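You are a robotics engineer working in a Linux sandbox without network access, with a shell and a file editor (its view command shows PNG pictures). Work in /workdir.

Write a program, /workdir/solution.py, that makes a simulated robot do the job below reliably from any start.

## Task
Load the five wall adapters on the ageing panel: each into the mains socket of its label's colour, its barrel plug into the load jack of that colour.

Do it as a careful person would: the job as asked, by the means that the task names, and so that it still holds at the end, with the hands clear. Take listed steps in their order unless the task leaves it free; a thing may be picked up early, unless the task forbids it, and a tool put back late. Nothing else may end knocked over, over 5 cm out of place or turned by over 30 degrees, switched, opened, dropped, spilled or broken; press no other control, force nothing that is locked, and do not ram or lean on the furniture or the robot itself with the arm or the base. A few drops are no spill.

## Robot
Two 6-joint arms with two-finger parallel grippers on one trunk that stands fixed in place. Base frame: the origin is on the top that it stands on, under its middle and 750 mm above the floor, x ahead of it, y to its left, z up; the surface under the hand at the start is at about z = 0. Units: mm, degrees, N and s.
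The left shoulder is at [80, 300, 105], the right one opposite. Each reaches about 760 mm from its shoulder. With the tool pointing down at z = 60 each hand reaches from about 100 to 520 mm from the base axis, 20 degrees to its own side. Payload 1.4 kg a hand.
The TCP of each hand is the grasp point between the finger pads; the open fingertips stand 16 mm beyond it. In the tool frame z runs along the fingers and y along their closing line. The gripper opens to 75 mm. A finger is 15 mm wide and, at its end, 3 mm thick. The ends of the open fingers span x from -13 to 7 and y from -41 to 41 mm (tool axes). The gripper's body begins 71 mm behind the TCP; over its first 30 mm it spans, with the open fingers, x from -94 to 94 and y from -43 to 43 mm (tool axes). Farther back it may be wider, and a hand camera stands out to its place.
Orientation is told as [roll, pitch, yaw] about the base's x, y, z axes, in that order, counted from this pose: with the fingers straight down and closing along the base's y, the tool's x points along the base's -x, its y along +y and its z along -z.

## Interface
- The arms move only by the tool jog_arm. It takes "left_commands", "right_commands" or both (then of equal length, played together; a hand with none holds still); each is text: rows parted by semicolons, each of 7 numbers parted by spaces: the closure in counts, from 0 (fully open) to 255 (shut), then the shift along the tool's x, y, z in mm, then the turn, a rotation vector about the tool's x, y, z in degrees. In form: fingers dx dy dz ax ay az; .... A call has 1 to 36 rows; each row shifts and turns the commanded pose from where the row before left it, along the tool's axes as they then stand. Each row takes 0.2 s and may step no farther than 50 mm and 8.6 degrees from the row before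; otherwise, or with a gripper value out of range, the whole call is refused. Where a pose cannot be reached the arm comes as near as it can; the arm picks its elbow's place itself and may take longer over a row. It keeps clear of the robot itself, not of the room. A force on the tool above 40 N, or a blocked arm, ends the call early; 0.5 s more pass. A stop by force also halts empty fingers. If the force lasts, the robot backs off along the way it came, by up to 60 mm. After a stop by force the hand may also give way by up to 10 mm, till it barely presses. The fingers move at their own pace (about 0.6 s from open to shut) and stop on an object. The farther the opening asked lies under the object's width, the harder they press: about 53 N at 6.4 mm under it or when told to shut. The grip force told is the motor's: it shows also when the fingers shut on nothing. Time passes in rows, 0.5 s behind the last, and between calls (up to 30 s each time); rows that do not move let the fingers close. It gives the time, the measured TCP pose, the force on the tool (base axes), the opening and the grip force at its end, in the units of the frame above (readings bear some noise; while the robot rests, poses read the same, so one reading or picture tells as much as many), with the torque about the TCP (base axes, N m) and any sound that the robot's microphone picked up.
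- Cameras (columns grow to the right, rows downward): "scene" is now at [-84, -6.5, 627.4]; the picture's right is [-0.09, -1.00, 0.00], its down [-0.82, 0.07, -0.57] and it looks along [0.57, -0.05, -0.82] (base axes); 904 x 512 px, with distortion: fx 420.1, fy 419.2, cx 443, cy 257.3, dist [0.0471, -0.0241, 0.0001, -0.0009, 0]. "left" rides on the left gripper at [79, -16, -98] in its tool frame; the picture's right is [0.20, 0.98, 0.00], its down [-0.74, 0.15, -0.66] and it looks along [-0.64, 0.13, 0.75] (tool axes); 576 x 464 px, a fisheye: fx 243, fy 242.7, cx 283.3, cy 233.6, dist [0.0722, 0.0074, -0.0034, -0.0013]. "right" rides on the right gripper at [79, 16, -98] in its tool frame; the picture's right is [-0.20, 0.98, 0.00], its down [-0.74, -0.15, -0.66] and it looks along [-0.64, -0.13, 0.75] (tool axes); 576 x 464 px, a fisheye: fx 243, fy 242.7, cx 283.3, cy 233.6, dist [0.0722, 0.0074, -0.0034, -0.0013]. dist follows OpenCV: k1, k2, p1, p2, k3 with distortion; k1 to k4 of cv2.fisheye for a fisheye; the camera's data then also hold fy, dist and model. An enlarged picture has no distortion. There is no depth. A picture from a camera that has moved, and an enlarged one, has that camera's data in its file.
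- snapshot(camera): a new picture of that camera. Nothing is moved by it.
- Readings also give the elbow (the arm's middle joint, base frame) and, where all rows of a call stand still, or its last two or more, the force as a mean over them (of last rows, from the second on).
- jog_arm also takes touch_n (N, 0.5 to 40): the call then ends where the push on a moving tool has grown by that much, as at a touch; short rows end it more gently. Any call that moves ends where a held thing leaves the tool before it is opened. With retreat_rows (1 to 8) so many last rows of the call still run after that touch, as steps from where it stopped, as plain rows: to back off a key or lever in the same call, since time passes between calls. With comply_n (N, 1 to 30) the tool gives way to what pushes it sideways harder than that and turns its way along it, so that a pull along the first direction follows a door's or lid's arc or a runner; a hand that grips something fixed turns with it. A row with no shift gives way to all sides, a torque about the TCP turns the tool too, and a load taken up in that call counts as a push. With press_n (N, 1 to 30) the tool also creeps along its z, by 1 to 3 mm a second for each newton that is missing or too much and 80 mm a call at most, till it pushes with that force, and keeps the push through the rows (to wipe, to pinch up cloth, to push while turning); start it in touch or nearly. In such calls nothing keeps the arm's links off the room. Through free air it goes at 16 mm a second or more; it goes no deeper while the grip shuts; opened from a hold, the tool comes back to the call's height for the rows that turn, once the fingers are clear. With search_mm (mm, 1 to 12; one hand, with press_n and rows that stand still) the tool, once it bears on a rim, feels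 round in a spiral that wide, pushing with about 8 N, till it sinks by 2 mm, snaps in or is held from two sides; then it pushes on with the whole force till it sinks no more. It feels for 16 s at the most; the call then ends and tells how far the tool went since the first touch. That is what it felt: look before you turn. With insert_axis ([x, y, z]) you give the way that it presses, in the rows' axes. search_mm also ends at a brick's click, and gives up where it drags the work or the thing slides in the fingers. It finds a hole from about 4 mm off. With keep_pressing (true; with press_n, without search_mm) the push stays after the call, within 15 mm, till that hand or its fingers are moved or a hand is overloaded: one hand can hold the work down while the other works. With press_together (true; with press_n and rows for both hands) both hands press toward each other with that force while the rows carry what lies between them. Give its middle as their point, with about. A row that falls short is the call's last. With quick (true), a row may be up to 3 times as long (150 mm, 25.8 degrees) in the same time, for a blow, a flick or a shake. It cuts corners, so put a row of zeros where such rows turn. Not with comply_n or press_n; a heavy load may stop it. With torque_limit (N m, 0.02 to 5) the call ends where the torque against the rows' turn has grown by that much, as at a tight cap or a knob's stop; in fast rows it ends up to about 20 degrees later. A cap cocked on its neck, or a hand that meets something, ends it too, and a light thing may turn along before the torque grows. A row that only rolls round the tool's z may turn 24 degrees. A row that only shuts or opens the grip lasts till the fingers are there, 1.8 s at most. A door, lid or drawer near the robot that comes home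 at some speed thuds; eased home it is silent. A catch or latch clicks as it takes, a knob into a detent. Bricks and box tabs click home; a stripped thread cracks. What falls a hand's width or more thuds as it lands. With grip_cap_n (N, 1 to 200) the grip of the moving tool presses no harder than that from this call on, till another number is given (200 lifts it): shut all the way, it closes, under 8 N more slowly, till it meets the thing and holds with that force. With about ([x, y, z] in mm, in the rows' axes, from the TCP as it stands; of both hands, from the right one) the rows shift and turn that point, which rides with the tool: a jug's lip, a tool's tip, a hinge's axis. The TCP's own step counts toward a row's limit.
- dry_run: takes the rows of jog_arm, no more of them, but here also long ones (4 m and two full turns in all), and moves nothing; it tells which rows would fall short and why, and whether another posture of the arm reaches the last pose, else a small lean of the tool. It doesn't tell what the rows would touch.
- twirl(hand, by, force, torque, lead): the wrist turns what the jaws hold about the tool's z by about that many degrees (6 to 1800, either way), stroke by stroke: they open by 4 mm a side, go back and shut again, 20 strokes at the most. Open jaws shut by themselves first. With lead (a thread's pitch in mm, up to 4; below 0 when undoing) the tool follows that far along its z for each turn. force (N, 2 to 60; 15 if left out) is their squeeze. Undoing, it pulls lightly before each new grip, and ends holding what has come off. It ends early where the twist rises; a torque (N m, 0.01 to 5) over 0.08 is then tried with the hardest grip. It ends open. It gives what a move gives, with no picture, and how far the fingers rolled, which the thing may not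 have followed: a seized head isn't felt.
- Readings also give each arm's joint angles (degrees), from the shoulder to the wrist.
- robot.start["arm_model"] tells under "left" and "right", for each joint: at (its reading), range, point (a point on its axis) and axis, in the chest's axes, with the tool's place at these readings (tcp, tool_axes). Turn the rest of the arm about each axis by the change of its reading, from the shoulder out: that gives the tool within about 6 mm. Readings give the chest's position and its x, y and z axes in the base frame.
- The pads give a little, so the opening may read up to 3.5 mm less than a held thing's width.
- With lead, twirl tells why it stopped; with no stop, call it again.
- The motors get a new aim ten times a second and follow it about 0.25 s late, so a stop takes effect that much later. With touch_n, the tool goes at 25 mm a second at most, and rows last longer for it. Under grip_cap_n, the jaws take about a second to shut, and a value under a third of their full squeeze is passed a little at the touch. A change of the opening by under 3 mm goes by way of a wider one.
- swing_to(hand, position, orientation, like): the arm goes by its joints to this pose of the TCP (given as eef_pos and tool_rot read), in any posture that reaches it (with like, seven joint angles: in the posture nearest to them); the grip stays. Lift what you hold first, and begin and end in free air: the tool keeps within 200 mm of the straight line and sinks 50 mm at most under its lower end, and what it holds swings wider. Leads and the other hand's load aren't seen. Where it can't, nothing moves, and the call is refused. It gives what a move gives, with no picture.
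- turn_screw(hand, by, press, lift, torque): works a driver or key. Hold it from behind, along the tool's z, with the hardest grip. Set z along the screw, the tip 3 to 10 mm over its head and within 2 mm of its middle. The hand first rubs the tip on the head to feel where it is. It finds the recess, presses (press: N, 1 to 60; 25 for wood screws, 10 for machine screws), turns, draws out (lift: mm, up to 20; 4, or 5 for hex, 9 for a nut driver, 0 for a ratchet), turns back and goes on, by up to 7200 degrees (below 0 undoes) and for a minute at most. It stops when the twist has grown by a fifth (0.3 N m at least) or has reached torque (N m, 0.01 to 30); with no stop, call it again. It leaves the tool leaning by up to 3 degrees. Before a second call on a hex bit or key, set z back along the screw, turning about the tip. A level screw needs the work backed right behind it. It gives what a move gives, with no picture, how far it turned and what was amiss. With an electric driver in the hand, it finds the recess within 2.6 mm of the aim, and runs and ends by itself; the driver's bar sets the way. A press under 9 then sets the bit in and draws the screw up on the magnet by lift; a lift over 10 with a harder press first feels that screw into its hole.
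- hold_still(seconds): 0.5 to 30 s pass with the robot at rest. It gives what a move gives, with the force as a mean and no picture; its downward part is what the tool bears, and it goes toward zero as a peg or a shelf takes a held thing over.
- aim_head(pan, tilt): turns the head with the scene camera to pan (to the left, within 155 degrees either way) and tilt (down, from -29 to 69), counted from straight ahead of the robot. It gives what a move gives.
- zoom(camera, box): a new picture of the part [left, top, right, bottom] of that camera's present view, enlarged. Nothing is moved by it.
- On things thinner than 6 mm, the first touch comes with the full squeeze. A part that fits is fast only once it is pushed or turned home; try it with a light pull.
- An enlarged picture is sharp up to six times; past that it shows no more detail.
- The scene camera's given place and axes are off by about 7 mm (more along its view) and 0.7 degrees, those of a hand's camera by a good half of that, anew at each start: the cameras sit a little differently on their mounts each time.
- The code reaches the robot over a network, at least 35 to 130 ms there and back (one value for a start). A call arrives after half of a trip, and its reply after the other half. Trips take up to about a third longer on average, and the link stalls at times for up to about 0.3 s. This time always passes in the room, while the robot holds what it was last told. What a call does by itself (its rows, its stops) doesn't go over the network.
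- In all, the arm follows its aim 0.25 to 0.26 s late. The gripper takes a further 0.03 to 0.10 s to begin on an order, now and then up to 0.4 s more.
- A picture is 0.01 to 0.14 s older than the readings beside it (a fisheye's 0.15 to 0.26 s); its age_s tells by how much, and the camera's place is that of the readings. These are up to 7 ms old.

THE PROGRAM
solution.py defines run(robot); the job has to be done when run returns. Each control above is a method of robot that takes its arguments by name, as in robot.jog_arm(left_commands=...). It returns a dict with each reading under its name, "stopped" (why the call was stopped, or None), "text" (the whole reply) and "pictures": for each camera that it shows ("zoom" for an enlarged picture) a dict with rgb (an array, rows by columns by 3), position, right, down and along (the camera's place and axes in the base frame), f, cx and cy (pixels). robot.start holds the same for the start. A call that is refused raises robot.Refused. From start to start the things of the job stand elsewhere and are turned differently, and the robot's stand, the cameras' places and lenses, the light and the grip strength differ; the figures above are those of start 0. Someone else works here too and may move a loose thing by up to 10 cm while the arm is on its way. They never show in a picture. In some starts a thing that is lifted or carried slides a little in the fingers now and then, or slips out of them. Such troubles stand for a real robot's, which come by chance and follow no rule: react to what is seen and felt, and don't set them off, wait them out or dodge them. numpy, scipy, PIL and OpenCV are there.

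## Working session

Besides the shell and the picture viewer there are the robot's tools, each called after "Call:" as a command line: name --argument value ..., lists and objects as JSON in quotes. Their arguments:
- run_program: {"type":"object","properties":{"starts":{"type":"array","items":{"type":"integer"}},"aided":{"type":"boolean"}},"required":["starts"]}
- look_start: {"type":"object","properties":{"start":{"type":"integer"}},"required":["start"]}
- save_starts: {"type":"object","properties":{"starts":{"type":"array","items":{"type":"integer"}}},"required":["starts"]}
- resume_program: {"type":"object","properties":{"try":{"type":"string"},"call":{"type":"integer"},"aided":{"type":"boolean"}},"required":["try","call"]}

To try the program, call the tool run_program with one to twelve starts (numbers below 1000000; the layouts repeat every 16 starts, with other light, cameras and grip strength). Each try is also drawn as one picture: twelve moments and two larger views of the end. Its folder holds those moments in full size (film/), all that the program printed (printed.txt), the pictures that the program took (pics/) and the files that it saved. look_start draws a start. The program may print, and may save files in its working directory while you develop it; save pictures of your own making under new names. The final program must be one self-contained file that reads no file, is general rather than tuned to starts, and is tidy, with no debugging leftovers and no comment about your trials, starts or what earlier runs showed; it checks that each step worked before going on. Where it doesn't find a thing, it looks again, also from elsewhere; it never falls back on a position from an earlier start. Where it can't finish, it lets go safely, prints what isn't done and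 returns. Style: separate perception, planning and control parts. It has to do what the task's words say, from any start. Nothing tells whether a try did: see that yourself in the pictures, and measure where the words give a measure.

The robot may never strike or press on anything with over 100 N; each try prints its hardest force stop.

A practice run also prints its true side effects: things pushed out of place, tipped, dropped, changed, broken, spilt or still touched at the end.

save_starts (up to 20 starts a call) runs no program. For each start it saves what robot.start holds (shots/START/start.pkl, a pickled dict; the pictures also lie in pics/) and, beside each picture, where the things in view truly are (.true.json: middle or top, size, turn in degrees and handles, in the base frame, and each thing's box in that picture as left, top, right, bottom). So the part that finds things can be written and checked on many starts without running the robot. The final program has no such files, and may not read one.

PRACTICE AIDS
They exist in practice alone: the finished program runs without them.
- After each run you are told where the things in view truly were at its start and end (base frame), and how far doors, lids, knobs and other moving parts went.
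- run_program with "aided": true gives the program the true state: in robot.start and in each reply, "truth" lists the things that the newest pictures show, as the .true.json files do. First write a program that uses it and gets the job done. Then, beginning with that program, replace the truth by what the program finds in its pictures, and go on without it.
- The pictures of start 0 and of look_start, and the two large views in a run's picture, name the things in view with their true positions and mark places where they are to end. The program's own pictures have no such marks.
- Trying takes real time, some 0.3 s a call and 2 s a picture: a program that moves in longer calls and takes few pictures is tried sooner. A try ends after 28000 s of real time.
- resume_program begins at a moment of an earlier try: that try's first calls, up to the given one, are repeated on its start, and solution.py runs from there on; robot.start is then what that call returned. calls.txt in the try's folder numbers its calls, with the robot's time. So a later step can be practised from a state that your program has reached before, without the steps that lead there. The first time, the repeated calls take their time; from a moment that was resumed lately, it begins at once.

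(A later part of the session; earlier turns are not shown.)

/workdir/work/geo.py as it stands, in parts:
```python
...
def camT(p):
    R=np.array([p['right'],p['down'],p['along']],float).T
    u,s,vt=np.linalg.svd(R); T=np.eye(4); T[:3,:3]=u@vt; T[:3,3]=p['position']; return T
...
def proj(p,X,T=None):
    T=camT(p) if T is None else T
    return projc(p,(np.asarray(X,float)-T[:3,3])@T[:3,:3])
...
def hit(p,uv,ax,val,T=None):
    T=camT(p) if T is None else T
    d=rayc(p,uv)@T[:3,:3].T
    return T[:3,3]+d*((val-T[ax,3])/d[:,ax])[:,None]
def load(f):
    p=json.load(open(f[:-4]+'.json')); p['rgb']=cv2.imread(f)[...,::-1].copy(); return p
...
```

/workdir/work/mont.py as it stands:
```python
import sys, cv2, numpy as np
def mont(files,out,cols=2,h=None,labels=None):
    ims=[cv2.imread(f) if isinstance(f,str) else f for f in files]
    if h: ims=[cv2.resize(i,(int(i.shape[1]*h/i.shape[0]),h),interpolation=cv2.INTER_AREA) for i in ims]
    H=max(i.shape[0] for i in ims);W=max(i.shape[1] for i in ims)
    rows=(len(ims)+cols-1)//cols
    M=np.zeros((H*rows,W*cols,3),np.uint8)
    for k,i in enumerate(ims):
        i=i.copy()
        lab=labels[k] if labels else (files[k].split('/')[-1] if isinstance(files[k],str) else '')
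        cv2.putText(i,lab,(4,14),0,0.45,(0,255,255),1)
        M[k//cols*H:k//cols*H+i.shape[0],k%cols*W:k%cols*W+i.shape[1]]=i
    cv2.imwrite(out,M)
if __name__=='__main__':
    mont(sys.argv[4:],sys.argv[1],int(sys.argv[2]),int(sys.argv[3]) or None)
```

```bash
cd /workdir/work; df -h . | tail -1; cat > an6c.py <<'EOF'
from kin import *
from mont import mont
it=pickle.load(open('../runs/006_start0/rec.pkl','rb'))[21:]
ims=[]
for p in it[1::2]:
    w=float(p['tag'][4:]); X=np.linalg.inv(p['T'])@camT(p)
    im=(255*(p['rgb']/255.)**0.7).astype(np.uint8)[...,::-1].copy()
    for s in(-1,1):
        for P in ([7,s*w/2,16],[7,s*(w/2+3),16],[-4,s*w/2,16],[7,s*w/2,0]):
            cv2.circle(im,tuple(np.round(proj(p,P,X)).astype(int)),2,(0,0,255),-1)
    ims.append(im);print(w,X[:3,3],p['f'])
mont([ims[i] for i in(0,1,2,4,5,6)],'a.png',3)
EOF
python3 an6c.py
```

```text
/dev/vda        252G  1.7G   80G   3% /
75.0 [ 78.96 -16.55 -97.57] 758.0
36.9 [ 79.01 -16.49 -97.51] 758.0
11.2 [ 79.04 -16.16 -97.49] 758.0
0.3 [ 79.13 -16.23 -97.4 ] 758.0
74.7 [ 79.98  17.21 -98.56] 758.0
37.1 [ 79.86  17.37 -98.54] 758.0
11.1 [ 79.84  17.28 -98.64] 758.0
0.0 [ 79.84  17.38 -98.64] 758.0
```

View /workdir/work/a.png

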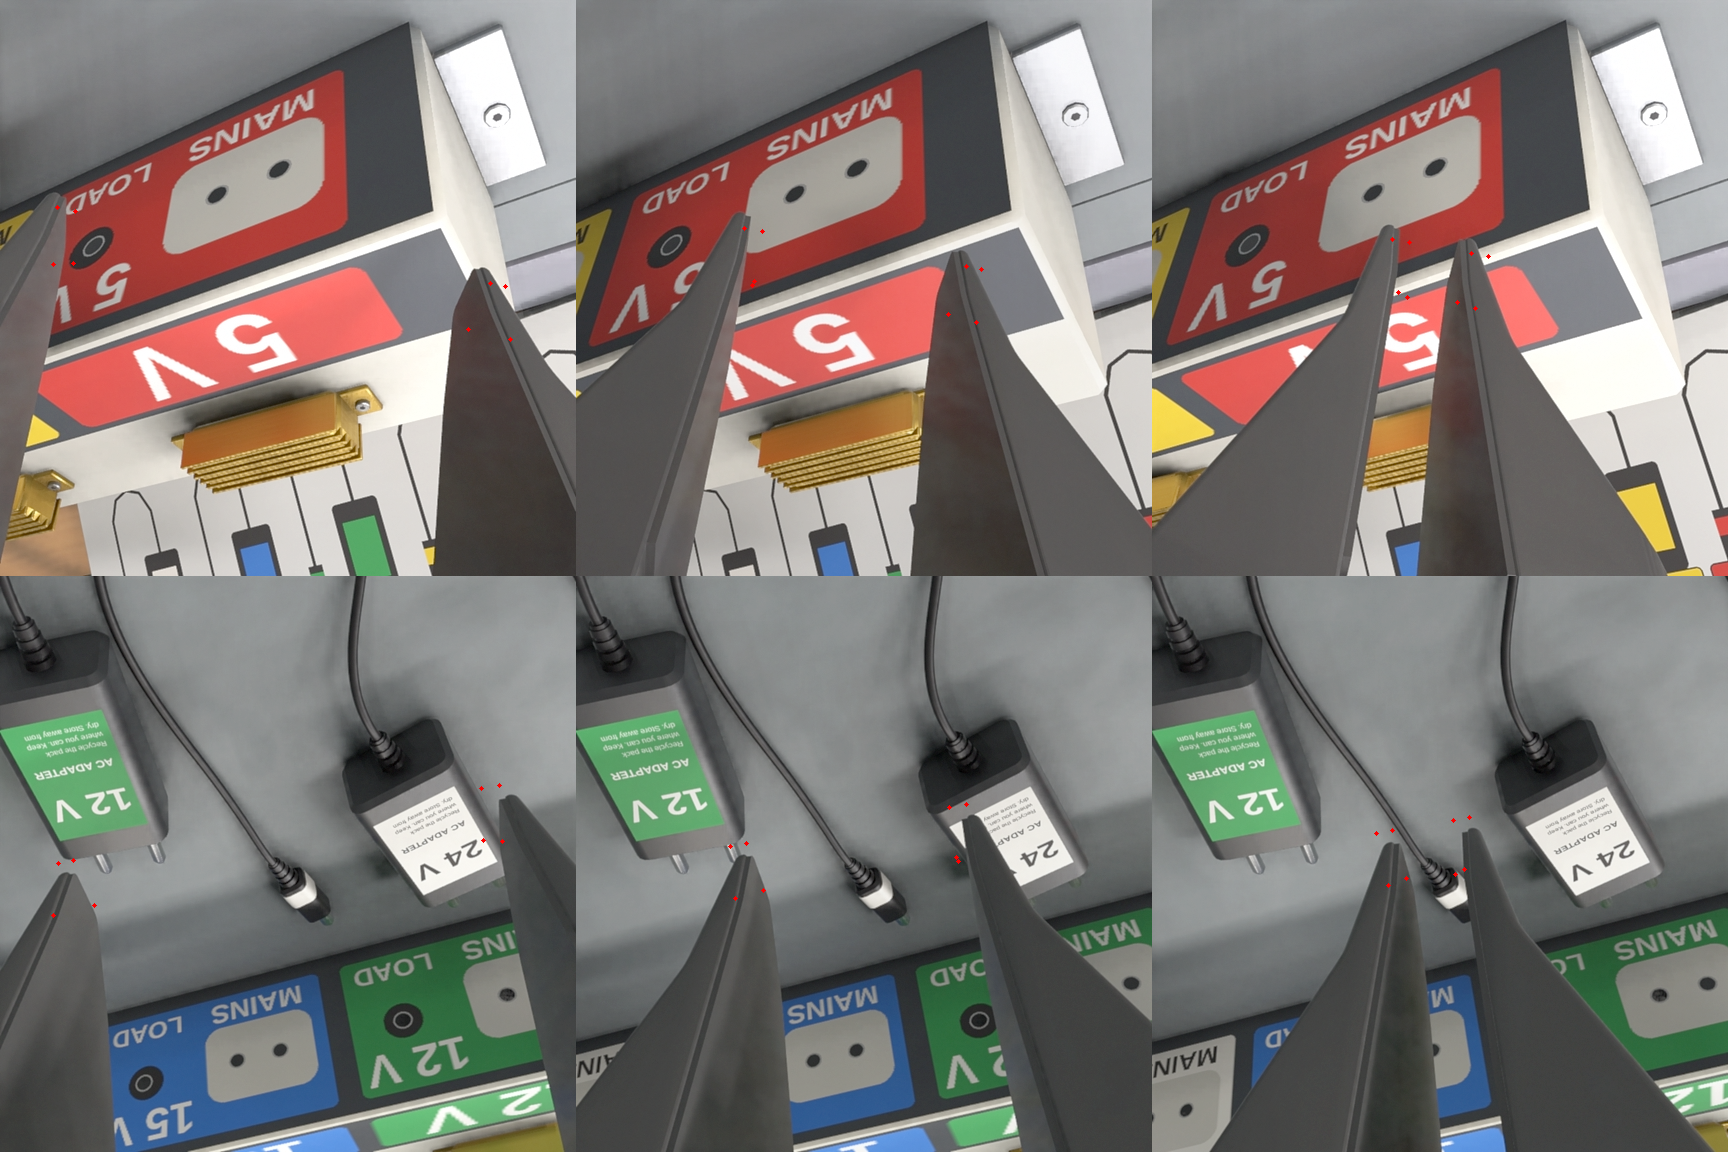

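```bash
cd /workdir/work; cat > an6d.py <<'EOF'
from kin import *
from scipy.optimize import least_squares
it=pickle.load(open('../runs/006_start0/rec.pkl','rb'))[21:][1::2]
for p,obs in ((it[0],[(75,-1,55,193),(75,1,482,268),(36.9,-1,165,213),(36.9,1,386,251),(11.2,-1,238,226),(11.2,1,313,240)]),(it[4],[(74.7,-1,67,297),(74.7,1,508,219),(37.1,-1,169,279),(37.1,1,395,239),(11.1,-1,241,267),(11.1,1,318,252)])):
    X=np.linalg.inv(p['T'])@camT(p)
    def T(x):
        Y=X.copy();Y[:3,3]+=x[:3];return Y
    s=least_squares(lambda x:np.concatenate([proj(p,[6.5,s*(w/2+x[3]),15.5],T(x))-[u,v] for w,s,u,v in obs]),np.zeros(4));print(s.x,s.fun)
    if p is it[0]:
        print(hit(p,[(470,285),(455,315),(447,400),(441,500),(438,570)],1,37.5,T(s.x)))
        print(hit(p,[(365,300),(352,400),(343,500),(336,570)],1,18.45,T(s.x)))
        print(hit(p,[(497,285),(530,345),(548,375),(575,403)],0,7,T(s.x))-[0,37.5,0])
        print(hit(p,[(442,356),(576,484)],0,7,T(s.x))-[0,18.45,0])
        print(hit(p,[(187,330),(0,531)],0,7,T(s.x))+[0,5.6,0])
from geo import load
p=pickle.load(open('../shots/15/start.pkl','rb'))['pictures']['scene'];print('table right edge',hit(p,[[1720-904,880-512],[1560-904,700-512]],2,0))
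p=pickle.load(open('../shots/0/start.pkl','rb'))['pictures']['scene'];print('table right edge',hit(p,[[903,480],[760,300]],2,0),hit(p,[[187,265],[40,375]],2,10))
EOF
python3 an6d.py
```

```text
[-1.54  2.6  -3.24  1.38] [-0.52  0.1   0.45  0.91  0.55 -0.22 -2.4   0.4   0.08 -0.38  1.83 -0.78]
[[  3.22  37.5   14.5 ]
 [ -4.5   37.5   15.09]
 [-15.23  37.5    2.3 ]
 [-25.96  37.5  -13.2 ]
 [-32.56  37.5  -23.77]]
[[ -2.16  18.45  11.74]
 [-15.03  18.45  -1.8 ]
 [-25.17  18.45 -16.81]
 [-32.28  18.45 -26.43]]
[[  7.     2.81  10.14]
 [  7.     4.85  -6.05]
 [  7.     6.01 -13.07]
 [  7.     8.78 -18.75]]
[[  7.     7.62 -12.55]
 [  7.    22.75 -35.27]]
[[  7.    -7.6  -15.91]
 [  7.   -23.74 -53.12]]
[-1.98 -2.06  5.42  1.23] [ 0.3  -0.79  0.58  0.71 -0.45 -0.34 -0.48  0.49 -0.18 -0.87  0.22  0.71]
table right edge [[-100.69 -635.98    0.  ]
 [ 299.85 -618.08    0.  ]]
table right edge [[ -59.38 -615.24    0.  ]
 [ 215.1  -563.21    0.  ]] [[361.95 401.16  10.  ]
 [181.58 562.77  10.  ]]
```

```bash
mkdir -p /workdir/work/src; cd /workdir/work/src; cat > a_geometry.py <<'EOF'
"""Load five wall adapters, and their barrel plugs, on the ageing panel.

The arms' own readings are centimetres off and the holes leave about a millimetre, so everything is
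measured against the panel. Poses are 4 x 4 matrices in the bench frame: its origin lies on the
bench under the middle of the panel's face, x runs into the panel, y to the left and z up.
Units are mm, degrees and N.
"""
import copy
import itertools
from dataclasses import dataclass

import cv2
import numpy as np
from numpy.linalg import inv, norm
from scipy.spatial.transform import Rotation


# ==================================================================================================
# Geometry
# ==================================================================================================

X, Y, Z = np.eye(3)


def pose_at(position, roll=0.0, pitch=0.0, yaw=0.0):
    pose = np.eye(4)
    pose[:3, :3] = Rotation.from_euler("xyz", [roll, pitch, yaw], degrees=True).as_matrix()
    pose[:3, 3] = position
    return pose


def angles_of(pose):
    return Rotation.from_matrix(pose[:3, :3]).as_euler("xyz", degrees=True)


def from_twist(twist):
    """The pose for a shift and a rotation vector."""
    pose = np.eye(4)
    pose[:3, :3] = cv2.Rodrigues(np.radians(twist[3:]))[0]
    pose[:3, 3] = twist[:3]
    return pose


def twist_between(start, end):
    """The shift and rotation vector that lead from one pose to another, in the first one's axes."""
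    step = inv(start) @ end
    return np.r_[step[:3, 3], Rotation.from_matrix(step[:3, :3]).as_rotvec(degrees=True)]


def blend(start, end, share):
    return start @ from_twist(share * twist_between(start, end))


def shifted(pose, shift):
    pose = pose.copy()
    pose[:3, 3] += shift
    return pose


def carry_points(pose, points):
    return np.asarray(points, float) @ pose[:3, :3].T + pose[:3, 3]


def lattice(*axes):
    return np.array(list(itertools.product(*axes)), float)


def ramp(value, low, high):
    return np.clip((value - low) / (high - low), 0.0, 1.0)


# ==================================================================================================
# The things of the job
# ==================================================================================================

COLOURS = ("red", "yellow", "green", "blue", "white")  # the panel's fields, from left to right
SOCKET_PITCH = 112.0
SOCKET_HEIGHT = 42.0
PRINT_PITCH = 111.26  # the printed fields lie a little closer together than the sockets
PANEL_HEIGHT = 77.5
PANEL_HALF_LENGTH = 295.0


@dataclass(frozen=True)
class Kind:
    """A part's shape. Its frame lies on its axis at the colour mark; x points to the contacts."""
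    name: str
    half_width: float
    half_height: float
    tail: float      # x at which the lead leaves
    face: float      # x of the face that comes home on the panel
    tip: float       # x of the contacts' ends
    socket_y: float  # its socket, from the middle of the field
    pinch: tuple     # where the fingertips' lowest corner goes
    tilt: float      # the hand's lean that keeps the flared fingers off the panel


ADAPTER = Kind("adapter", 18.0, 13.0, -43.0, 31.0, 50.0, 22.0, (-6.0, 0.0, -7.0), 25.0)
PLUG = Kind("barrel plug", 5.5, 5.5, -20.5, 14.5, 24.0, -29.0, (-2.0, 0.0, -4.2), 35.0)


@dataclass(frozen=True)
class Part:
    colour: str
    kind: Kind

    def __str__(self):
        return f"{self.colour} {self.kind.name}"

    @property
    def seat(self):
        """Its pose when it is pushed home."""
        y = (2 - COLOURS.index(self.colour)) * SOCKET_PITCH + self.kind.socket_y
        return pose_at([-self.kind.face, y, SOCKET_HEIGHT])

    @property
    def partner(self):
        """The part at the other end of its lead."""
        return Part(self.colour, PLUG if self.kind is ADAPTER else ADAPTER)


PARTS = [Part(colour, kind) for kind in (ADAPTER, PLUG) for colour in COLOURS]


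EOF
cat > b_pictures.py <<'EOF'
# ==================================================================================================
# Perception: pictures
# ==================================================================================================

class Picture:
    """A camera picture with its lens, and the camera's pose as far as it is known."""

    def __init__(self, data, balance):
        self.rgb = cv2.GaussianBlur(data["rgb"] * balance.astype(np.float32), (0, 0), 0.7)
        self.size = np.array(self.rgb.shape[1::-1])
        self.focal = np.array([data["f"], data.get("fy", data["f"])])
        self.centre = np.array([data["cx"], data["cy"]])
        self.model, self.dist = data.get("model"), data.get("dist")
        self.pose = pose_at(data["position"])
        axes = np.column_stack([data["right"], data["down"], data["along"]])
        self.pose[:3, :3] = Rotation.from_matrix(axes).as_matrix()

    def seen_from(self, pose):
        other = copy.copy(self)
        other.pose = pose
        return other

    def through_lens(self, local):
        """Pixels of points that are given in the camera's own axes."""
        if self.model == "fisheye":
            radius = np.maximum(norm(local[..., :2], axis=-1), 1e-9)
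            angle = np.arctan2(radius, local[..., 2])
            bend = np.polyval(np.r_[self.dist[::-1], 1.0], np.minimum(angle, 1.5) ** 2)
            flat = local[..., :2] * (angle * bend / radius)[..., None]
        else:
            flat = local[..., :2] / np.maximum(local[..., 2:], 1e-3)
            if self.model == "radial":
                square = np.minimum((flat ** 2).sum(-1, keepdims=True), 2.5)
                flat = flat * (1 + square * (self.dist[0] + square * self.dist[1]))
        return flat * self.focal + self.centre

    def project(self, points):
        return self.through_lens(carry_points(inv(self.pose), points))

    def holds(self, pixels, margin=3):
        inside = np.all((pixels > margin) & (pixels < self.size - 1 - margin), axis=-1)
        if self.model == "fisheye":
            inside &= norm(pixels - self.centre, axis=-1) < 0.49 * self.size[0]
        return inside

    def box_around(self, points, least):
        """The box [left, top, right, bottom] that holds the points, or None if they aren't in view."""
        pixels = self.project(points)
        middle = (pixels.min(0) + pixels.max(0)) / 2
        half = np.maximum(np.ptp(pixels, axis=0), least) / 2
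        low, high = np.maximum(middle - half, 0), np.minimum(middle + half, self.size)
        return [int(v) for v in (*low, *high)] if np.all(high - low > 20) else None


def white_balance(rgb):
    """Gains that make a picture's prevailing colour, the bench's, grey."""
    pixels = rgb.reshape(-1, 3)[::7].astype(float)
    pixels = pixels[pixels.min(1) > 40]
    return 1 / np.median(pixels / pixels.mean(1, keepdims=True), axis=0)


def sample(image, pixels, smoothness=cv2.INTER_LINEAR):
    """The image's values at an array of pixel positions; zero outside it."""
    count, row = pixels[..., 0].size, 1024
    grid = np.resize(pixels.astype(np.float32), (count // row + 1, row, 2))
    values = cv2.remap(image, grid, None, smoothness).reshape(-1, *image.shape[2:])
    return values[:count].reshape(pixels.shape[:-1] + image.shape[2:])


def colourfulness(rgb, colour):
    """How surely each pixel has this colour, from 0 to 1; any neutral pixel passes for white."""
    red, green, blue = np.moveaxis(rgb / (rgb.sum(-1, keepdims=True) + 25), -1, 0)
    excess = {"red": red - green - np.maximum(green - blue, 0),
              "yellow": np.minimum(red, green) - blue - 0.5 * abs(red - green),
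              "green": green - np.maximum(red, blue),
              "blue": np.minimum(blue - green, (blue - red) / 2)}
    if colour == "white":
        return 1 - ramp(np.max(list(excess.values()), axis=0), 0.04, 0.09)
    return ramp(excess[colour], 0.03, 0.12)


# ==================================================================================================
# Perception: fitting known outlines to the edges in pictures
# ==================================================================================================

PAINT = {"red": (1, -0.7, -0.3), "yellow": (0.5, 0.5, -1), "green": (-0.7, 1, -0.3),
         "blue": (-1, 0, 1), "white": (0.3, 0.4, 0.3)}  # mixes of R, G and B that rise with a colour


def edge(start, end, inward, colour, count):
    """Points of an outline: each with its edge's direction, the way into the colour and the paint."""
    along = np.subtract(end, start) / norm(np.subtract(end, start))
    return [(point, along, inward, PAINT[colour]) for point in np.linspace(start, end, count)]


def rectangle(middle, across, along, colour, corner, counts):
    """The outline of a coloured rectangle with the given half sides, short of its corners."""
    rows = []
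    for out, side, count in ((across, along, counts[0]), (along, across, counts[1])):
        reach = side * (1 - corner / norm(side))
        for sign in (1, -1):
            rim = middle + sign * out
            rows += edge(rim - reach, rim + reach, -sign * out / norm(out), colour, count)
    return rows


def carry_outline(pose, outline):
    moved = outline.copy()
    moved[:, :3] = outline[:, :3] @ pose[:3, :3].T
    moved[:, 0] += pose[:3, 3]
    return moved


@dataclass
class Fit:
    pose: np.ndarray
    matched: int  # outline points that lie on an edge in the last picture
    share: float  # their share of the points in view


def find_edges(picture, outline, reach):
    """Looks across each outline point, up to reach mm, for the edge at which its paint begins.

    Gives the edges' pixels, their normals, the pixels per mm and a weight, 0 where none is found.
    """
    points, along, inward, paint = np.moveaxis(outline, 1, 0)
    pixels = picture.project(points)
    tangent = picture.project(points + 0.1 * along) - pixels
    tangent /= norm(tangent, axis=1, keepdims=True) + 1e-12
    normal = tangent[:, ::-1] * [-1, 1]
    normal *= np.sign(((picture.project(points + 0.1 * inward) - pixels) * normal).sum(1))[:, None]
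    scale = picture.focal[0] / norm(points - picture.pose[:3, 3], axis=1)
    window = np.clip(reach * scale, 1.5, 60)

    steps = np.arange(-np.ceil(window.max()) - 1, np.ceil(window.max()) + 1.1, 0.5)
    line = pixels[:, None] + steps[:, None] * normal[:, None]
    spacing = np.clip(0.15 * scale, 1, 2)[:, None, None] * tangent[:, None]
    colours = np.mean([sample(picture.rgb, line + k * spacing, cv2.INTER_CUBIC) for k in (-1, 0, 1)], 0)
    profile = (colours * paint[:, None]).sum(-1)
    slope, steps = profile[:, 2:] - profile[:, :-2], steps[1:-1]
    nearness = np.maximum(1 - 0.6 * (steps / window[:, None]) ** 2, 0)
    peak = np.clip((slope * nearness).argmax(1), 1, len(steps) - 2)
    before, top, after = (slope[np.arange(len(peak)), peak + k] for k in (-1, 0, 1))
    offset = steps[peak] + 0.25 * (before - after) / np.minimum(before - 2 * top + after, -1e-6)
    found = picture.holds(pixels) & (top > 4) & (top >= before) & (top >= after)
    weight = np.where(found, ramp(top, 2, 12), 0)
    return pixels + np.where(found, offset, 0)[:, None] * normal, normal, scale, weight


def fit_outline(pictures, outline, guess, spread, reaches):
    """The pose that lays the outline on the pictures' edges.

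    spread tells how far the guess may be off along and about each of its own axes.
    """
    stiffness = np.diag(1 / np.square(spread))
    twist = np.zeros(6)

    def misses(trial):
        points = carry_points(guess @ from_twist(trial), outline[:, 0])
        pixels = np.concatenate([picture.project(points) for picture in pictures])
        return ((pixels - edges) * normal).sum(1)

    for reach in reaches:
        placed = carry_outline(guess @ from_twist(twist), outline)
        found = [find_edges(picture, placed, reach) for picture in pictures]
        edges, normal, scale, weight = (np.concatenate(column) for column in zip(*found))
        noise = np.maximum(0.4, 0.1 * scale)
        for tolerance in (0.6, 0.3, 0.15):
            miss = misses(twist)
            slopes = np.column_stack([(misses(twist + 0.01 * e) - miss) / 0.01 for e in np.eye(6)])
            trust = weight / noise ** 2 / (1 + (miss / np.maximum(tolerance * reach * scale, noise)) ** 2)
            weighted = slopes.T * trust
            twist -= np.linalg.solve(weighted @ slopes + stiffness, weighted @ miss + stiffness @ twist)

    pose = guess @ from_twist(twist)
    matched = int(((weight > 0) & (abs(misses(twist)) < 2.5 * noise))[-len(outline):].sum())
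    in_view = pictures[-1].holds(pictures[-1].project(carry_points(pose, outline[:, 0]))).sum()
    return Fit(pose, matched, matched / max(in_view, 1))


# ==================================================================================================
# Perception: where a camera stands, from the panel's print; where the fingers are, from their outline
# ==================================================================================================

def field_middle(colour):
    return (2 - COLOURS.index(colour)) * PRINT_PITCH + 0.27


def panel_outline():
    rows = []
    for colour in COLOURS:
        middle = np.array([0, field_middle(colour), SOCKET_HEIGHT])
        rows += rectangle(middle - 1.65 * Z, 50.92 * Y, 31.25 * Z, colour, 6, (10, 16))
        rows += rectangle(middle + [20.52, 0, 35.53], 50.92 * Y, 14.16 * X, colour, 6, (4, 10))
        for angle in np.radians(np.arange(0, 360, 30)):
            out = np.array([0, np.cos(angle), np.sin(angle)])
            rows.append((middle + [0, -29.19, -0.09] + 7.83 * out, np.cross(X, out), out, PAINT[colour]))
    return np.array(rows, float)


PANEL_OUTLINE = panel_outline()
FIELD_PAINTED = np.vstack([lattice([0], [-45, -11], [28, 42]), lattice([0], [0, 20, 40], [65]),
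                           lattice([20], [-40, 40], [PANEL_HEIGHT])])
FIELD_BARE = np.vstack([lattice([0], [-56, 56], [25, 55]), lattice([0], [-29, 8, 35], [42]),
                        lattice([0], [-30, 30], [3, PANEL_HEIGHT])])


def best_panel_view(picture, cameras):
    """Of these camera poses, the one from which the coloured fields fall where the picture has them."""
    soft = cv2.GaussianBlur(picture.rgb, (0, 0), 1.5)
    to_camera = inv(np.array(cameras))
    score = 0
    for colour in COLOURS[:4]:
        likeness = cv2.GaussianBlur(colourfulness(soft, colour), (0, 0), 1.5)
        for points, sign in ((FIELD_PAINTED, 1), (FIELD_BARE, -1)):
            local = (points + field_middle(colour) * Y) @ to_camera[:, :3, :3].transpose(0, 2, 1)
            score += sign * sample(likeness, picture.through_lens(local + to_camera[:, None, :3, 3])).mean(1)
    return cameras[int(np.argmax(score))]


def locate_camera(pictures, guess, spread, reaches):
    """The pose of the camera that took the pictures, or None if too little of the panel shows."""
    fit = fit_outline([picture.seen_from(np.eye(4)) for picture in pictures],
                      carry_outline(inv(guess), PANEL_OUTLINE), np.eye(4), np.repeat(spread, 3), reaches)
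    trace("fix", fit.matched, round(fit.share, 2))
    return guess @ inv(fit.pose) if fit.matched >= 70 and fit.share > 0.3 else None


def search_scene_camera(picture):
    """Finds the panel anywhere on the bench in a picture whose pose is given in the base frame."""
    panel = pose_at([450, 0, 0])
    for shifts, turns in ((np.arange(-200, 201, 10), np.arange(-12, 13, 3)), (np.arange(-12, 13, 3), np.arange(-3, 3.1))):
        steps = [from_twist([x, y, 0, 0, 0, turn]) for x, y, turn in lattice(shifts, shifts, turns)]
        camera = best_panel_view(picture, inv(panel @ np.array(steps)) @ picture.pose)
        panel = picture.pose @ inv(camera)
    return locate_camera([picture], camera, (15, 1.5), (8, 5, 3))


def search_hand_camera(picture, guess):
    """Locates a hand camera whose guessed pose may be many degrees off."""
    for turns, rolls, depths in ((np.arange(-15, 15.1, 1.5), (-8, -4, 0, 4, 8), (-20, 0, 20)),
                                 (np.arange(-2, 2.1, 0.5), (-3, -1.5, 0, 1.5, 3), (-12, -6, 0, 6, 12))):
        steps = [from_twist(twist) for twist in lattice([0], [0], depths, turns, turns, rolls)]
        guess = best_panel_view(picture, guess @ np.array(steps))
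    return locate_camera([picture], guess, (30, 8), (8, 6, 4, 2, 1))


FINGER_CORNER = np.array([6.5, 0.0, 15.5])  # the fingertips' corner on the camera's side, in tool axes


def finger_outline(width):
    rows = []
    for side in (1, -1):
        pad, out = side * width / 2 * Y, side * Y
        rows += edge(pad + [-5, 0, 12.5], pad + [-22, 0, -10], -X, "white", 12)
        rows += edge(pad + 2.7 * out + [7, 0, 12], pad + 5.6 * out + [7, 0, -9], out, "white", 12)
        rows += edge(pad + out + FINGER_CORNER, pad + 1.6 * out + FINGER_CORNER, X + Z, "white", 6)
    return np.array(rows, float)


def locate_fingers(pictures, mount, width):
    """The camera's true place in the tool frame, from pictures of the open fingers on changing ground."""
    backdrop = pictures[0].seen_from(mount)
    backdrop.rgb = np.max([picture.rgb.max(-1) for picture in pictures], axis=0)[..., None].repeat(3, -1)
    outline = finger_outline(width)
    shifts = lattice(np.arange(-12, 12.1), np.arange(-12, 12.1), np.arange(-12, 13, 3)) @ mount[:3, :3].T
    outside, inside = (sample(np.log(backdrop.rgb[..., 0] + 5),
                              backdrop.project(outline[:, 0] + depth * outline[:, 2] + shifts[:, None]))
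                       for depth in (1.5, -1.5))
    guess = pose_at(shifts[np.minimum(outside - inside, 0.5).mean(1).argmax()])
    fit = fit_outline([backdrop], outline, guess, (5, 5, 5, 0.3, 0.3, 0.3), (2, 1.5, 1))
    trace("fingers", round(fit.share, 2), twist_between(np.eye(4), fit.pose))
    return inv(fit.pose) @ mount if fit.share > 0.6 else None


EOF
cat > c_parts.py <<'EOF'
# ==================================================================================================
# Perception: adapters and barrel plugs
# ==================================================================================================

def mark_outline(part):
    """The outline of an adapter's label, or of the upper side of a plug's ring."""
    if part.kind is ADAPTER:
        return np.array(rectangle(13.15 * Z, 14 * Y, 21 * X, part.colour, 1.5, (20, 14)), float)
    section = [([0, y, 5.6], Y) for y in np.linspace(-2.2, 2.2, 9)]
    for angle in np.radians([-60, -45, -30, -15, 15, 30, 45, 60]):
        out = np.array([0, np.sin(angle), np.cos(angle)])
        section.append(([0, 2.5 * np.sign(angle), 2.5] + 3.1 * out, np.cross(X, out)))
    return np.array([(point + 4 * end * X, along, -end * X, PAINT[part.colour])
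                     for end in (1, -1) for point, along in section], float)


class TopView:
    """Pictures taken from one place, laid out on a level plane at one pixel a millimetre."""

    def __init__(self, pictures, low, high, height):
        self.eye, self.low, self.height = pictures[0].pose[:3, 3], np.asarray(low, float), height
        xs, ys = np.meshgrid(np.arange(low[0], high[0]), np.arange(low[1], high[1]))
        plane = np.dstack([xs, ys, np.full(xs.shape, height)])
        self.rgb = np.zeros(plane.shape, np.float32)
        self.free = np.zeros(xs.shape, np.uint8)
        for picture in pictures:
            pixels = picture.project(plane)
            shown = picture.holds(pixels, 1)
            density = picture.focal[0] / norm(plane.mean((0, 1)) - self.eye)
            self.rgb[shown] = sample(cv2.GaussianBlur(picture.rgb, (0, 0), 0.3 * density), pixels[shown])
            self.free[shown] = 1
        self.shade = np.log(np.maximum(self.rgb.max(-1), 0) + 8)
        self.cover(lattice([0, 100], [-PANEL_HALF_LENGTH - 25, PANEL_HALF_LENGTH + 25], [0, 30]))

    def project(self, points):
        rays = points - self.eye
        return self.eye[:2] + rays[..., :2] * (self.height - self.eye[2]) / rays[..., 2:] - self.low

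    def cover(self, corners):
        """Rules out what lies behind a body with these corners."""
        cv2.fillConvexPoly(self.free, cv2.convexHull(self.project(corners).astype(np.int32)), 0)

    def likeness(self, colour):
        likeness = colourfulness(self.rgb, colour) * self.free
        if colour == "white":
            bench = cv2.medianBlur((self.shade * 40).astype(np.uint8), 91) / np.float32(40)
            likeness *= ramp(self.shade - bench, -0.1, 0.5)
        return likeness.astype(np.float32)

    def spots(self, likeness, size, count):
        """The middles of the most telling patches of about this size."""
        soft = cv2.GaussianBlur(likeness, (0, 0), size / 3)
        peaks = (soft >= cv2.dilate(soft, np.ones((size, size), np.uint8))) & (soft > 0.15)
        rows, columns = np.nonzero(peaks)
        order = np.argsort(-soft[rows, columns])[:count]
        return np.column_stack([columns, rows])[order] + self.low


def adapter_score(mark, shade):
    """A label with large type at its front, on a dark body that has a dark tail."""
    label = np.vstack([lattice([-18, -9, 0, 9, 18], [-12, 12], [13]), lattice([-8, 1, 18.5], [-5, 5], [13])])
    body = lattice([-25, 25], [-11, -4, 4, 11], [13])
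    beside = lattice([-16, -5, 5, 16], [-16.5, 16.5], [13])
    large_type = lattice([6, 9, 12, 15], np.linspace(-10, 10, 9), [13])
    tail = lattice([-41, -38, -35], [0], [0])
    shape = mark(label).mean(-1) - mark(np.vstack([body, beside])).mean(-1)
    contrast = ramp(shade(label).mean(-1) - shade(body).mean(-1), -0.2, 0.6)
    type_ahead = shade(large_type).std(-1) - shade(large_type * [-1, 1, 1] - 3 * X).std(-1)
    tail_behind = (shade(tail + 10 * Y) + shade(tail - 10 * Y)).mean(-1) / 2 - shade(tail).mean(-1)
    ink_ahead = mark(large_type).std(-1) - mark(large_type * [-1, 1, 1] - 3 * X).std(-1)
    heading = ramp(type_ahead + ink_ahead, -0.15, 0.15) + ramp(tail_behind, 0, 0.6)
    return shape * contrast * (0.7 + 0.15 * heading)


def plug_score(mark, shade):
    """A ring with a thick dark body ahead of it and a slim dark tail behind."""
    ring = lattice([-2.5, 0, 2.5], [-3, 0, 3], [5.5])
    body = lattice([7, 10, 13], [-3, 0, 3], [5.5])
    tail = lattice([-18, -14, -10], [0], [1])
    beside_body = lattice([6, 12], [-10, 10], [2])
    beside_ring = lattice([0], [-11, 11], [2])
    beside_tail = lattice([-19, -15], [-7.5, 7.5], [0])
    ahead = lattice([20, 28], [-4, 0, 4], [4])
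    dark = shade(body).mean(-1)
    shape = mark(ring).mean(-1) - 0.7 * mark(np.vstack([body, beside_ring, beside_ring, tail])).mean(-1)
    contrasts = (ramp(shade(ring).mean(-1) - dark, 0, 1.5),
                 ramp(shade(beside_body) - dark[..., None], 0, 0.8).mean(-1),
                 ramp(shade(ahead) - dark[..., None], 0, 0.8).mean(-1),
                 ramp(shade(beside_tail) - shade(tail).mean(-1, keepdims=True), 0, 0.8).mean(-1))
    return shape * (0.2 + 0.2 * sum(contrasts))


def detect(view, part):
    """The rough pose of a part that lies level with its mark in the view's plane, or None."""
    score, size, least = (adapter_score, 25, 0.45) if part.kind is ADAPTER else (plug_score, 7, 0.3)
    likeness = view.likeness(part.colour)
    spots = view.spots(likeness, size, 20 if part.colour == "white" else 4)
    if not len(spots):
        return None
    height = view.height - part.kind.half_height
    places = np.column_stack([spots, np.zeros(len(spots))])
    for shifts, turns in (((-1.5, 0, 1.5), np.arange(-180, 180, 10)), (np.arange(-3, 3.1), np.arange(-8, 9, 2))):
        places = (places[:, None] + lattice(shifts, shifts, turns)).reshape(-1, 3)
        heading = np.exp(1j * np.radians(places[:, 2:]))

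        def pixels(points):
            flat = places[:, :1] + 1j * places[:, 1:2] + heading * (points[:, 0] + 1j * points[:, 1])
            return view.project(np.dstack([flat.real, flat.imag, np.broadcast_to(height + points[:, 2], flat.shape)]))

        scores = score(lambda points: sample(likeness, pixels(points)),
                       lambda points: sample(view.shade, pixels(points)))
        places = places[np.argsort(-scores)[:6]]
    x, y, yaw = places[0]
    trace("detect", str(part), places[0], round(float(scores.max()), 2))
    return pose_at([x, y, height], yaw=yaw) if scores.max() > least else None


def body_corners(kind, pose, margin=0.0):
    return carry_points(pose, lattice([kind.tail + 12 - margin, kind.face + margin],
                                      np.array([-1, 1]) * (kind.half_width + margin),
                                      [-kind.half_height, kind.half_height]))


EOF
cd ..; cat > build.py <<'EOF'
import glob,re,sys
src=''.join(open(f).read() for f in sorted(glob.glob('/workdir/work/src/*.py')))
dev=src+'''

TRACE=[True]
def trace(*a):
    if TRACE[0]: print('  ',*a)
np.set_printoptions(precision=2,suppress=True,linewidth=200)
'''
open('/workdir/work/prog.py','w').write(dev)
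final=''.join(l for l in src.splitlines(True) if not l.strip().startswith('trace('))
open('/workdir/work/final.py','w').write(final.rstrip()+'\n')
EOF
cat > t_scene.py <<'EOF'
from prog import *
import pickle,json,time
TRACE[0]=False
for s in range(16):
    st=pickle.load(open(f'../shots/{s}/start.pkl','rb')); d=st['pictures']['scene']
    tr={x['name']:x for x in json.load(open(f'../shots/{s}/pics/000_scene.true.json'))['things']}
    t=time.time();p=Picture(d,white_balance(d['rgb'])); cam=search_scene_camera(p); B=p.pose@inv(cam); t1=time.time()-t
    out=[]
    for side in('left','right'):
        h=Picture(st['pictures'][side],white_balance(st['pictures'][side]['rgb'])); c=search_hand_camera(h,inv(B)@h.pose)
        out.append(None if c is None else np.round(twist_between(inv(B)@h.pose,c),1))
    t2=time.time()-t-t1
    E=[]
    for k,n,o in((ADAPTER,'-label wall adapter',3.5),(PLUG,'-ring barrel plug',2)):
        v=TopView([p.seen_from(cam)],(-330,-480),(20,480),2*k.half_height)
        for c in COLOURS:
            q=detect(v,Part(c,k))
            if q is None: E.append('none');continue
            if k is ADAPTER: A=dict(globals().get('A',{}),**{c:q})
            e=carry_points(B@q,[o,0,0])-tr[c+n]['centre']; E.append(f"{e[0]:.0f},{e[1]:.0f},{angles_of(B@q)[2]-tr[c+n]['yaw']-90:.0f}")
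    print(s,B[:3,3].round(),angles_of(B).round(1),*out,f'{t1:.1f} {t2:.1f} {time.time()-t-t1-t2:.1f}\n     ',*E)
EOF
python3 build.py; python3 t_scene.py
```

```text
0 [421. -42.  -0.] [0.5 0.4 0.5] [ 3.9 -2.8 -4.7 -1.7 -0.5 -0.6] [ 13.6 -12.7   8.5  -3.4  -1.5   4.5] 0.6 0.6 0.8
      -3,6,13 -4,1,2 -2,8,2 -1,11,3 -5,7,2 none -32,48,-62 -13,54,-58 -40,42,-167 -15,72,102
1 [415.  -7.  10.] [ 0.1  0.3 -0.5] [-19.1   5.  -16.3   2.8   3.5  -0.2] [ -5.4  -2.5 -12.4  -0.3  -0.1  -0.9] 0.5 0.5 0.6
      none -10,-14,-5 -10,-4,4 -11,-3,-4 -10,-7,-5 none 26,34,-103 none -56,21,-162 none
2 [426.  -3.   9.] [ 0.5  0.2 -0.2] [-13.3   8.3  -3.2  -0.1   1.   -0.3] [ 1.8  9.2  3.1 -0.3  0.7  1.8] 0.5 0.6 0.7
      2,-4,1 6,-6,1 2,-1,-3 0,2,1 10,-1,-0 none 28,41,-109 none -26,39,-63 -11,39,-92
3 [417.  52.   9.] [0.2 0.5 0.3] [ -4.1  -9.6 -10.6  -3.7   2.2   0.1] [ 6.4  2.6 -8.3  1.3  0.5  0.6] 0.5 0.6 0.7
      none -10,-3,2 -6,3,3 -6,7,3 -8,2,5 -38,44,-84 -26,53,-66 -26,48,-75 -34,44,-63 none
4 [418. -49.  -0.] [ 0.5  0.8 -0.5] [-2.1 -0.5  3.1 -0.  -0.4  3.1] [11.  -7.2 10.6  0.1 -2.   3.1] 0.6 0.6 0.7
      none -2,-3,4 -9,3,-5 -8,6,2 -8,3,3 none -25,47,-92 -13,7,-175 -14,13,-172 none
5 [429. -43.  10.] [ 0.3 -0.5  0.9] [ 0.1  8.8 -3.4 -0.7 -1.2  0.7] [13.3 12.1  4.7  1.3 -0.5 -0.3] 0.6 0.6 0.7
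      0,5,16 -3,-0,1 2,6,-5 10,9,1 3,4,-3 none 30,48,-65 8,51,-83 -2,48,31 none
6 [400. -54.  27.] [-0.1  0.2 -0.6] [  0.8  -7.6 -37.1  -2.6  -2.1  -0.4] [  2.5  -3.7 -34.    1.1  -1.1   1.2] 0.6 0.6 0.7
      -24,-8,-14 -22,-9,3 -29,-1,3 -28,2,-1 -26,-1,3 none none none none none
7 [411. -56.  16.] [-0.3  0.5 -0.4] [-13.7   0.9 -25.8  -1.    0.6  -1.7] [ -4.9  -3.  -17.2  -0.6  -0.5  -1.6] 0.5 0.6 0.7
      -11,-4,4 -10,-13,-0 -14,-3,4 -16,-0,3 -15,-5,2 none -37,35,-60 -29,42,-60 none -22,42,-90
8 [425. -50.  -2.] [0.7 0.1 0.1] [-7.6 -4.4  3.9 -1.6  1.5 -0.6] [ 4.4 -7.6 12.2 -1.5  1.5 -1.4] 0.6 0.7 0.7
      none -0,-7,2 2,2,4 1,5,1 0,-0,-1 none -21,39,-78 none -12,47,-59 none
9 [406.  -5.  17.] [0.2 0.5 0.8] [ -9.2 -15.3 -23.3  -3.7   0.9  -0.6] [ -2.4   0.9 -21.   -0.4   1.2  -0.7] 0.6 0.7 0.6
      none -22,-12,2 -18,-6,-4 -14,-4,2 none none -40,37,-98 none -59,22,-166 -35,44,-58
10 [412. -52.   1.] [0.2 0.4 0.6] [ -5.2 -18.8  -8.7  -5.   -0.7  -4.5] [-2.2 -6.1 -1.2  0.8  2.7 -2.4] 0.5 0.5 0.6
      -13,-3,5 -14,-8,4 -12,-1,3 -9,2,2 -13,-2,3 -28,44,-55 -37,36,-78 -35,40,-61 -9,4,4 none
11 [406.  41.  18.] [ 0.1  0.4 -0.3] [ -6.6 -11.2 -20.9  -2.5  -0.4   0.7] [-13.8  -0.3 -23.    0.6   3.1  -2.1] 0.5 0.6 0.7
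      -15,-9,2 -15,-14,1 -19,-7,1 -20,-5,1 -19,-9,2 none -48,21,-77 none none none
12 [416. -38.   6.] [ 1.  -0.1  0.9] [ -3.4  -0.2 -14.1   2.6   3.3  -1.7] [ 14.  -12.6   0.9  -1.8  -0.4   0.2] 0.6 0.5 0.7
      -10,5,5 -14,3,-0 -6,12,3 -5,15,3 -9,10,5 none none -22,55,-63 -2,59,-81 -44,65,85
13 [413.  41.  15.] [-0.1  0.2  0.2] [ -6.4  -4.8 -22.7  -0.1  -1.1   1.8] [  2.5  -1.3 -17.8   0.2  -2.    2.8] 0.6 0.7 0.7
      none -11,-16,0 -11,-7,3 -11,-5,3 none none 4,39,-86 none -13,41,-53 none
14 [423.  27.   8.] [-0.3  0.4 -1. ] [-25.6   2.4   3.1   1.8   0.3   1.2] [-12.4  -4.3 -13.1  -4.3  -0.4  -0.3] 0.6 0.7 0.7
      2,-20,-3 5,-29,-0 -4,-18,3 -8,-18,-1 -2,-21,-1 -29,19,-61 -17,19,-76 none -16,-13,-175 none
15 [398. -47.  20.] [ 0.6  0.6 -0.5] [  4.4   2.3 -23.6   3.2  -1.8   3.4] [  0.8  -5.6 -30.1   1.6   0.8  -1.3] 0.6 0.7 0.7
      -26,3,13 -23,0,4 -30,5,5 -28,8,-3 -16,3,12 none -47,57,146 -21,72,59 -55,63,73 none
```

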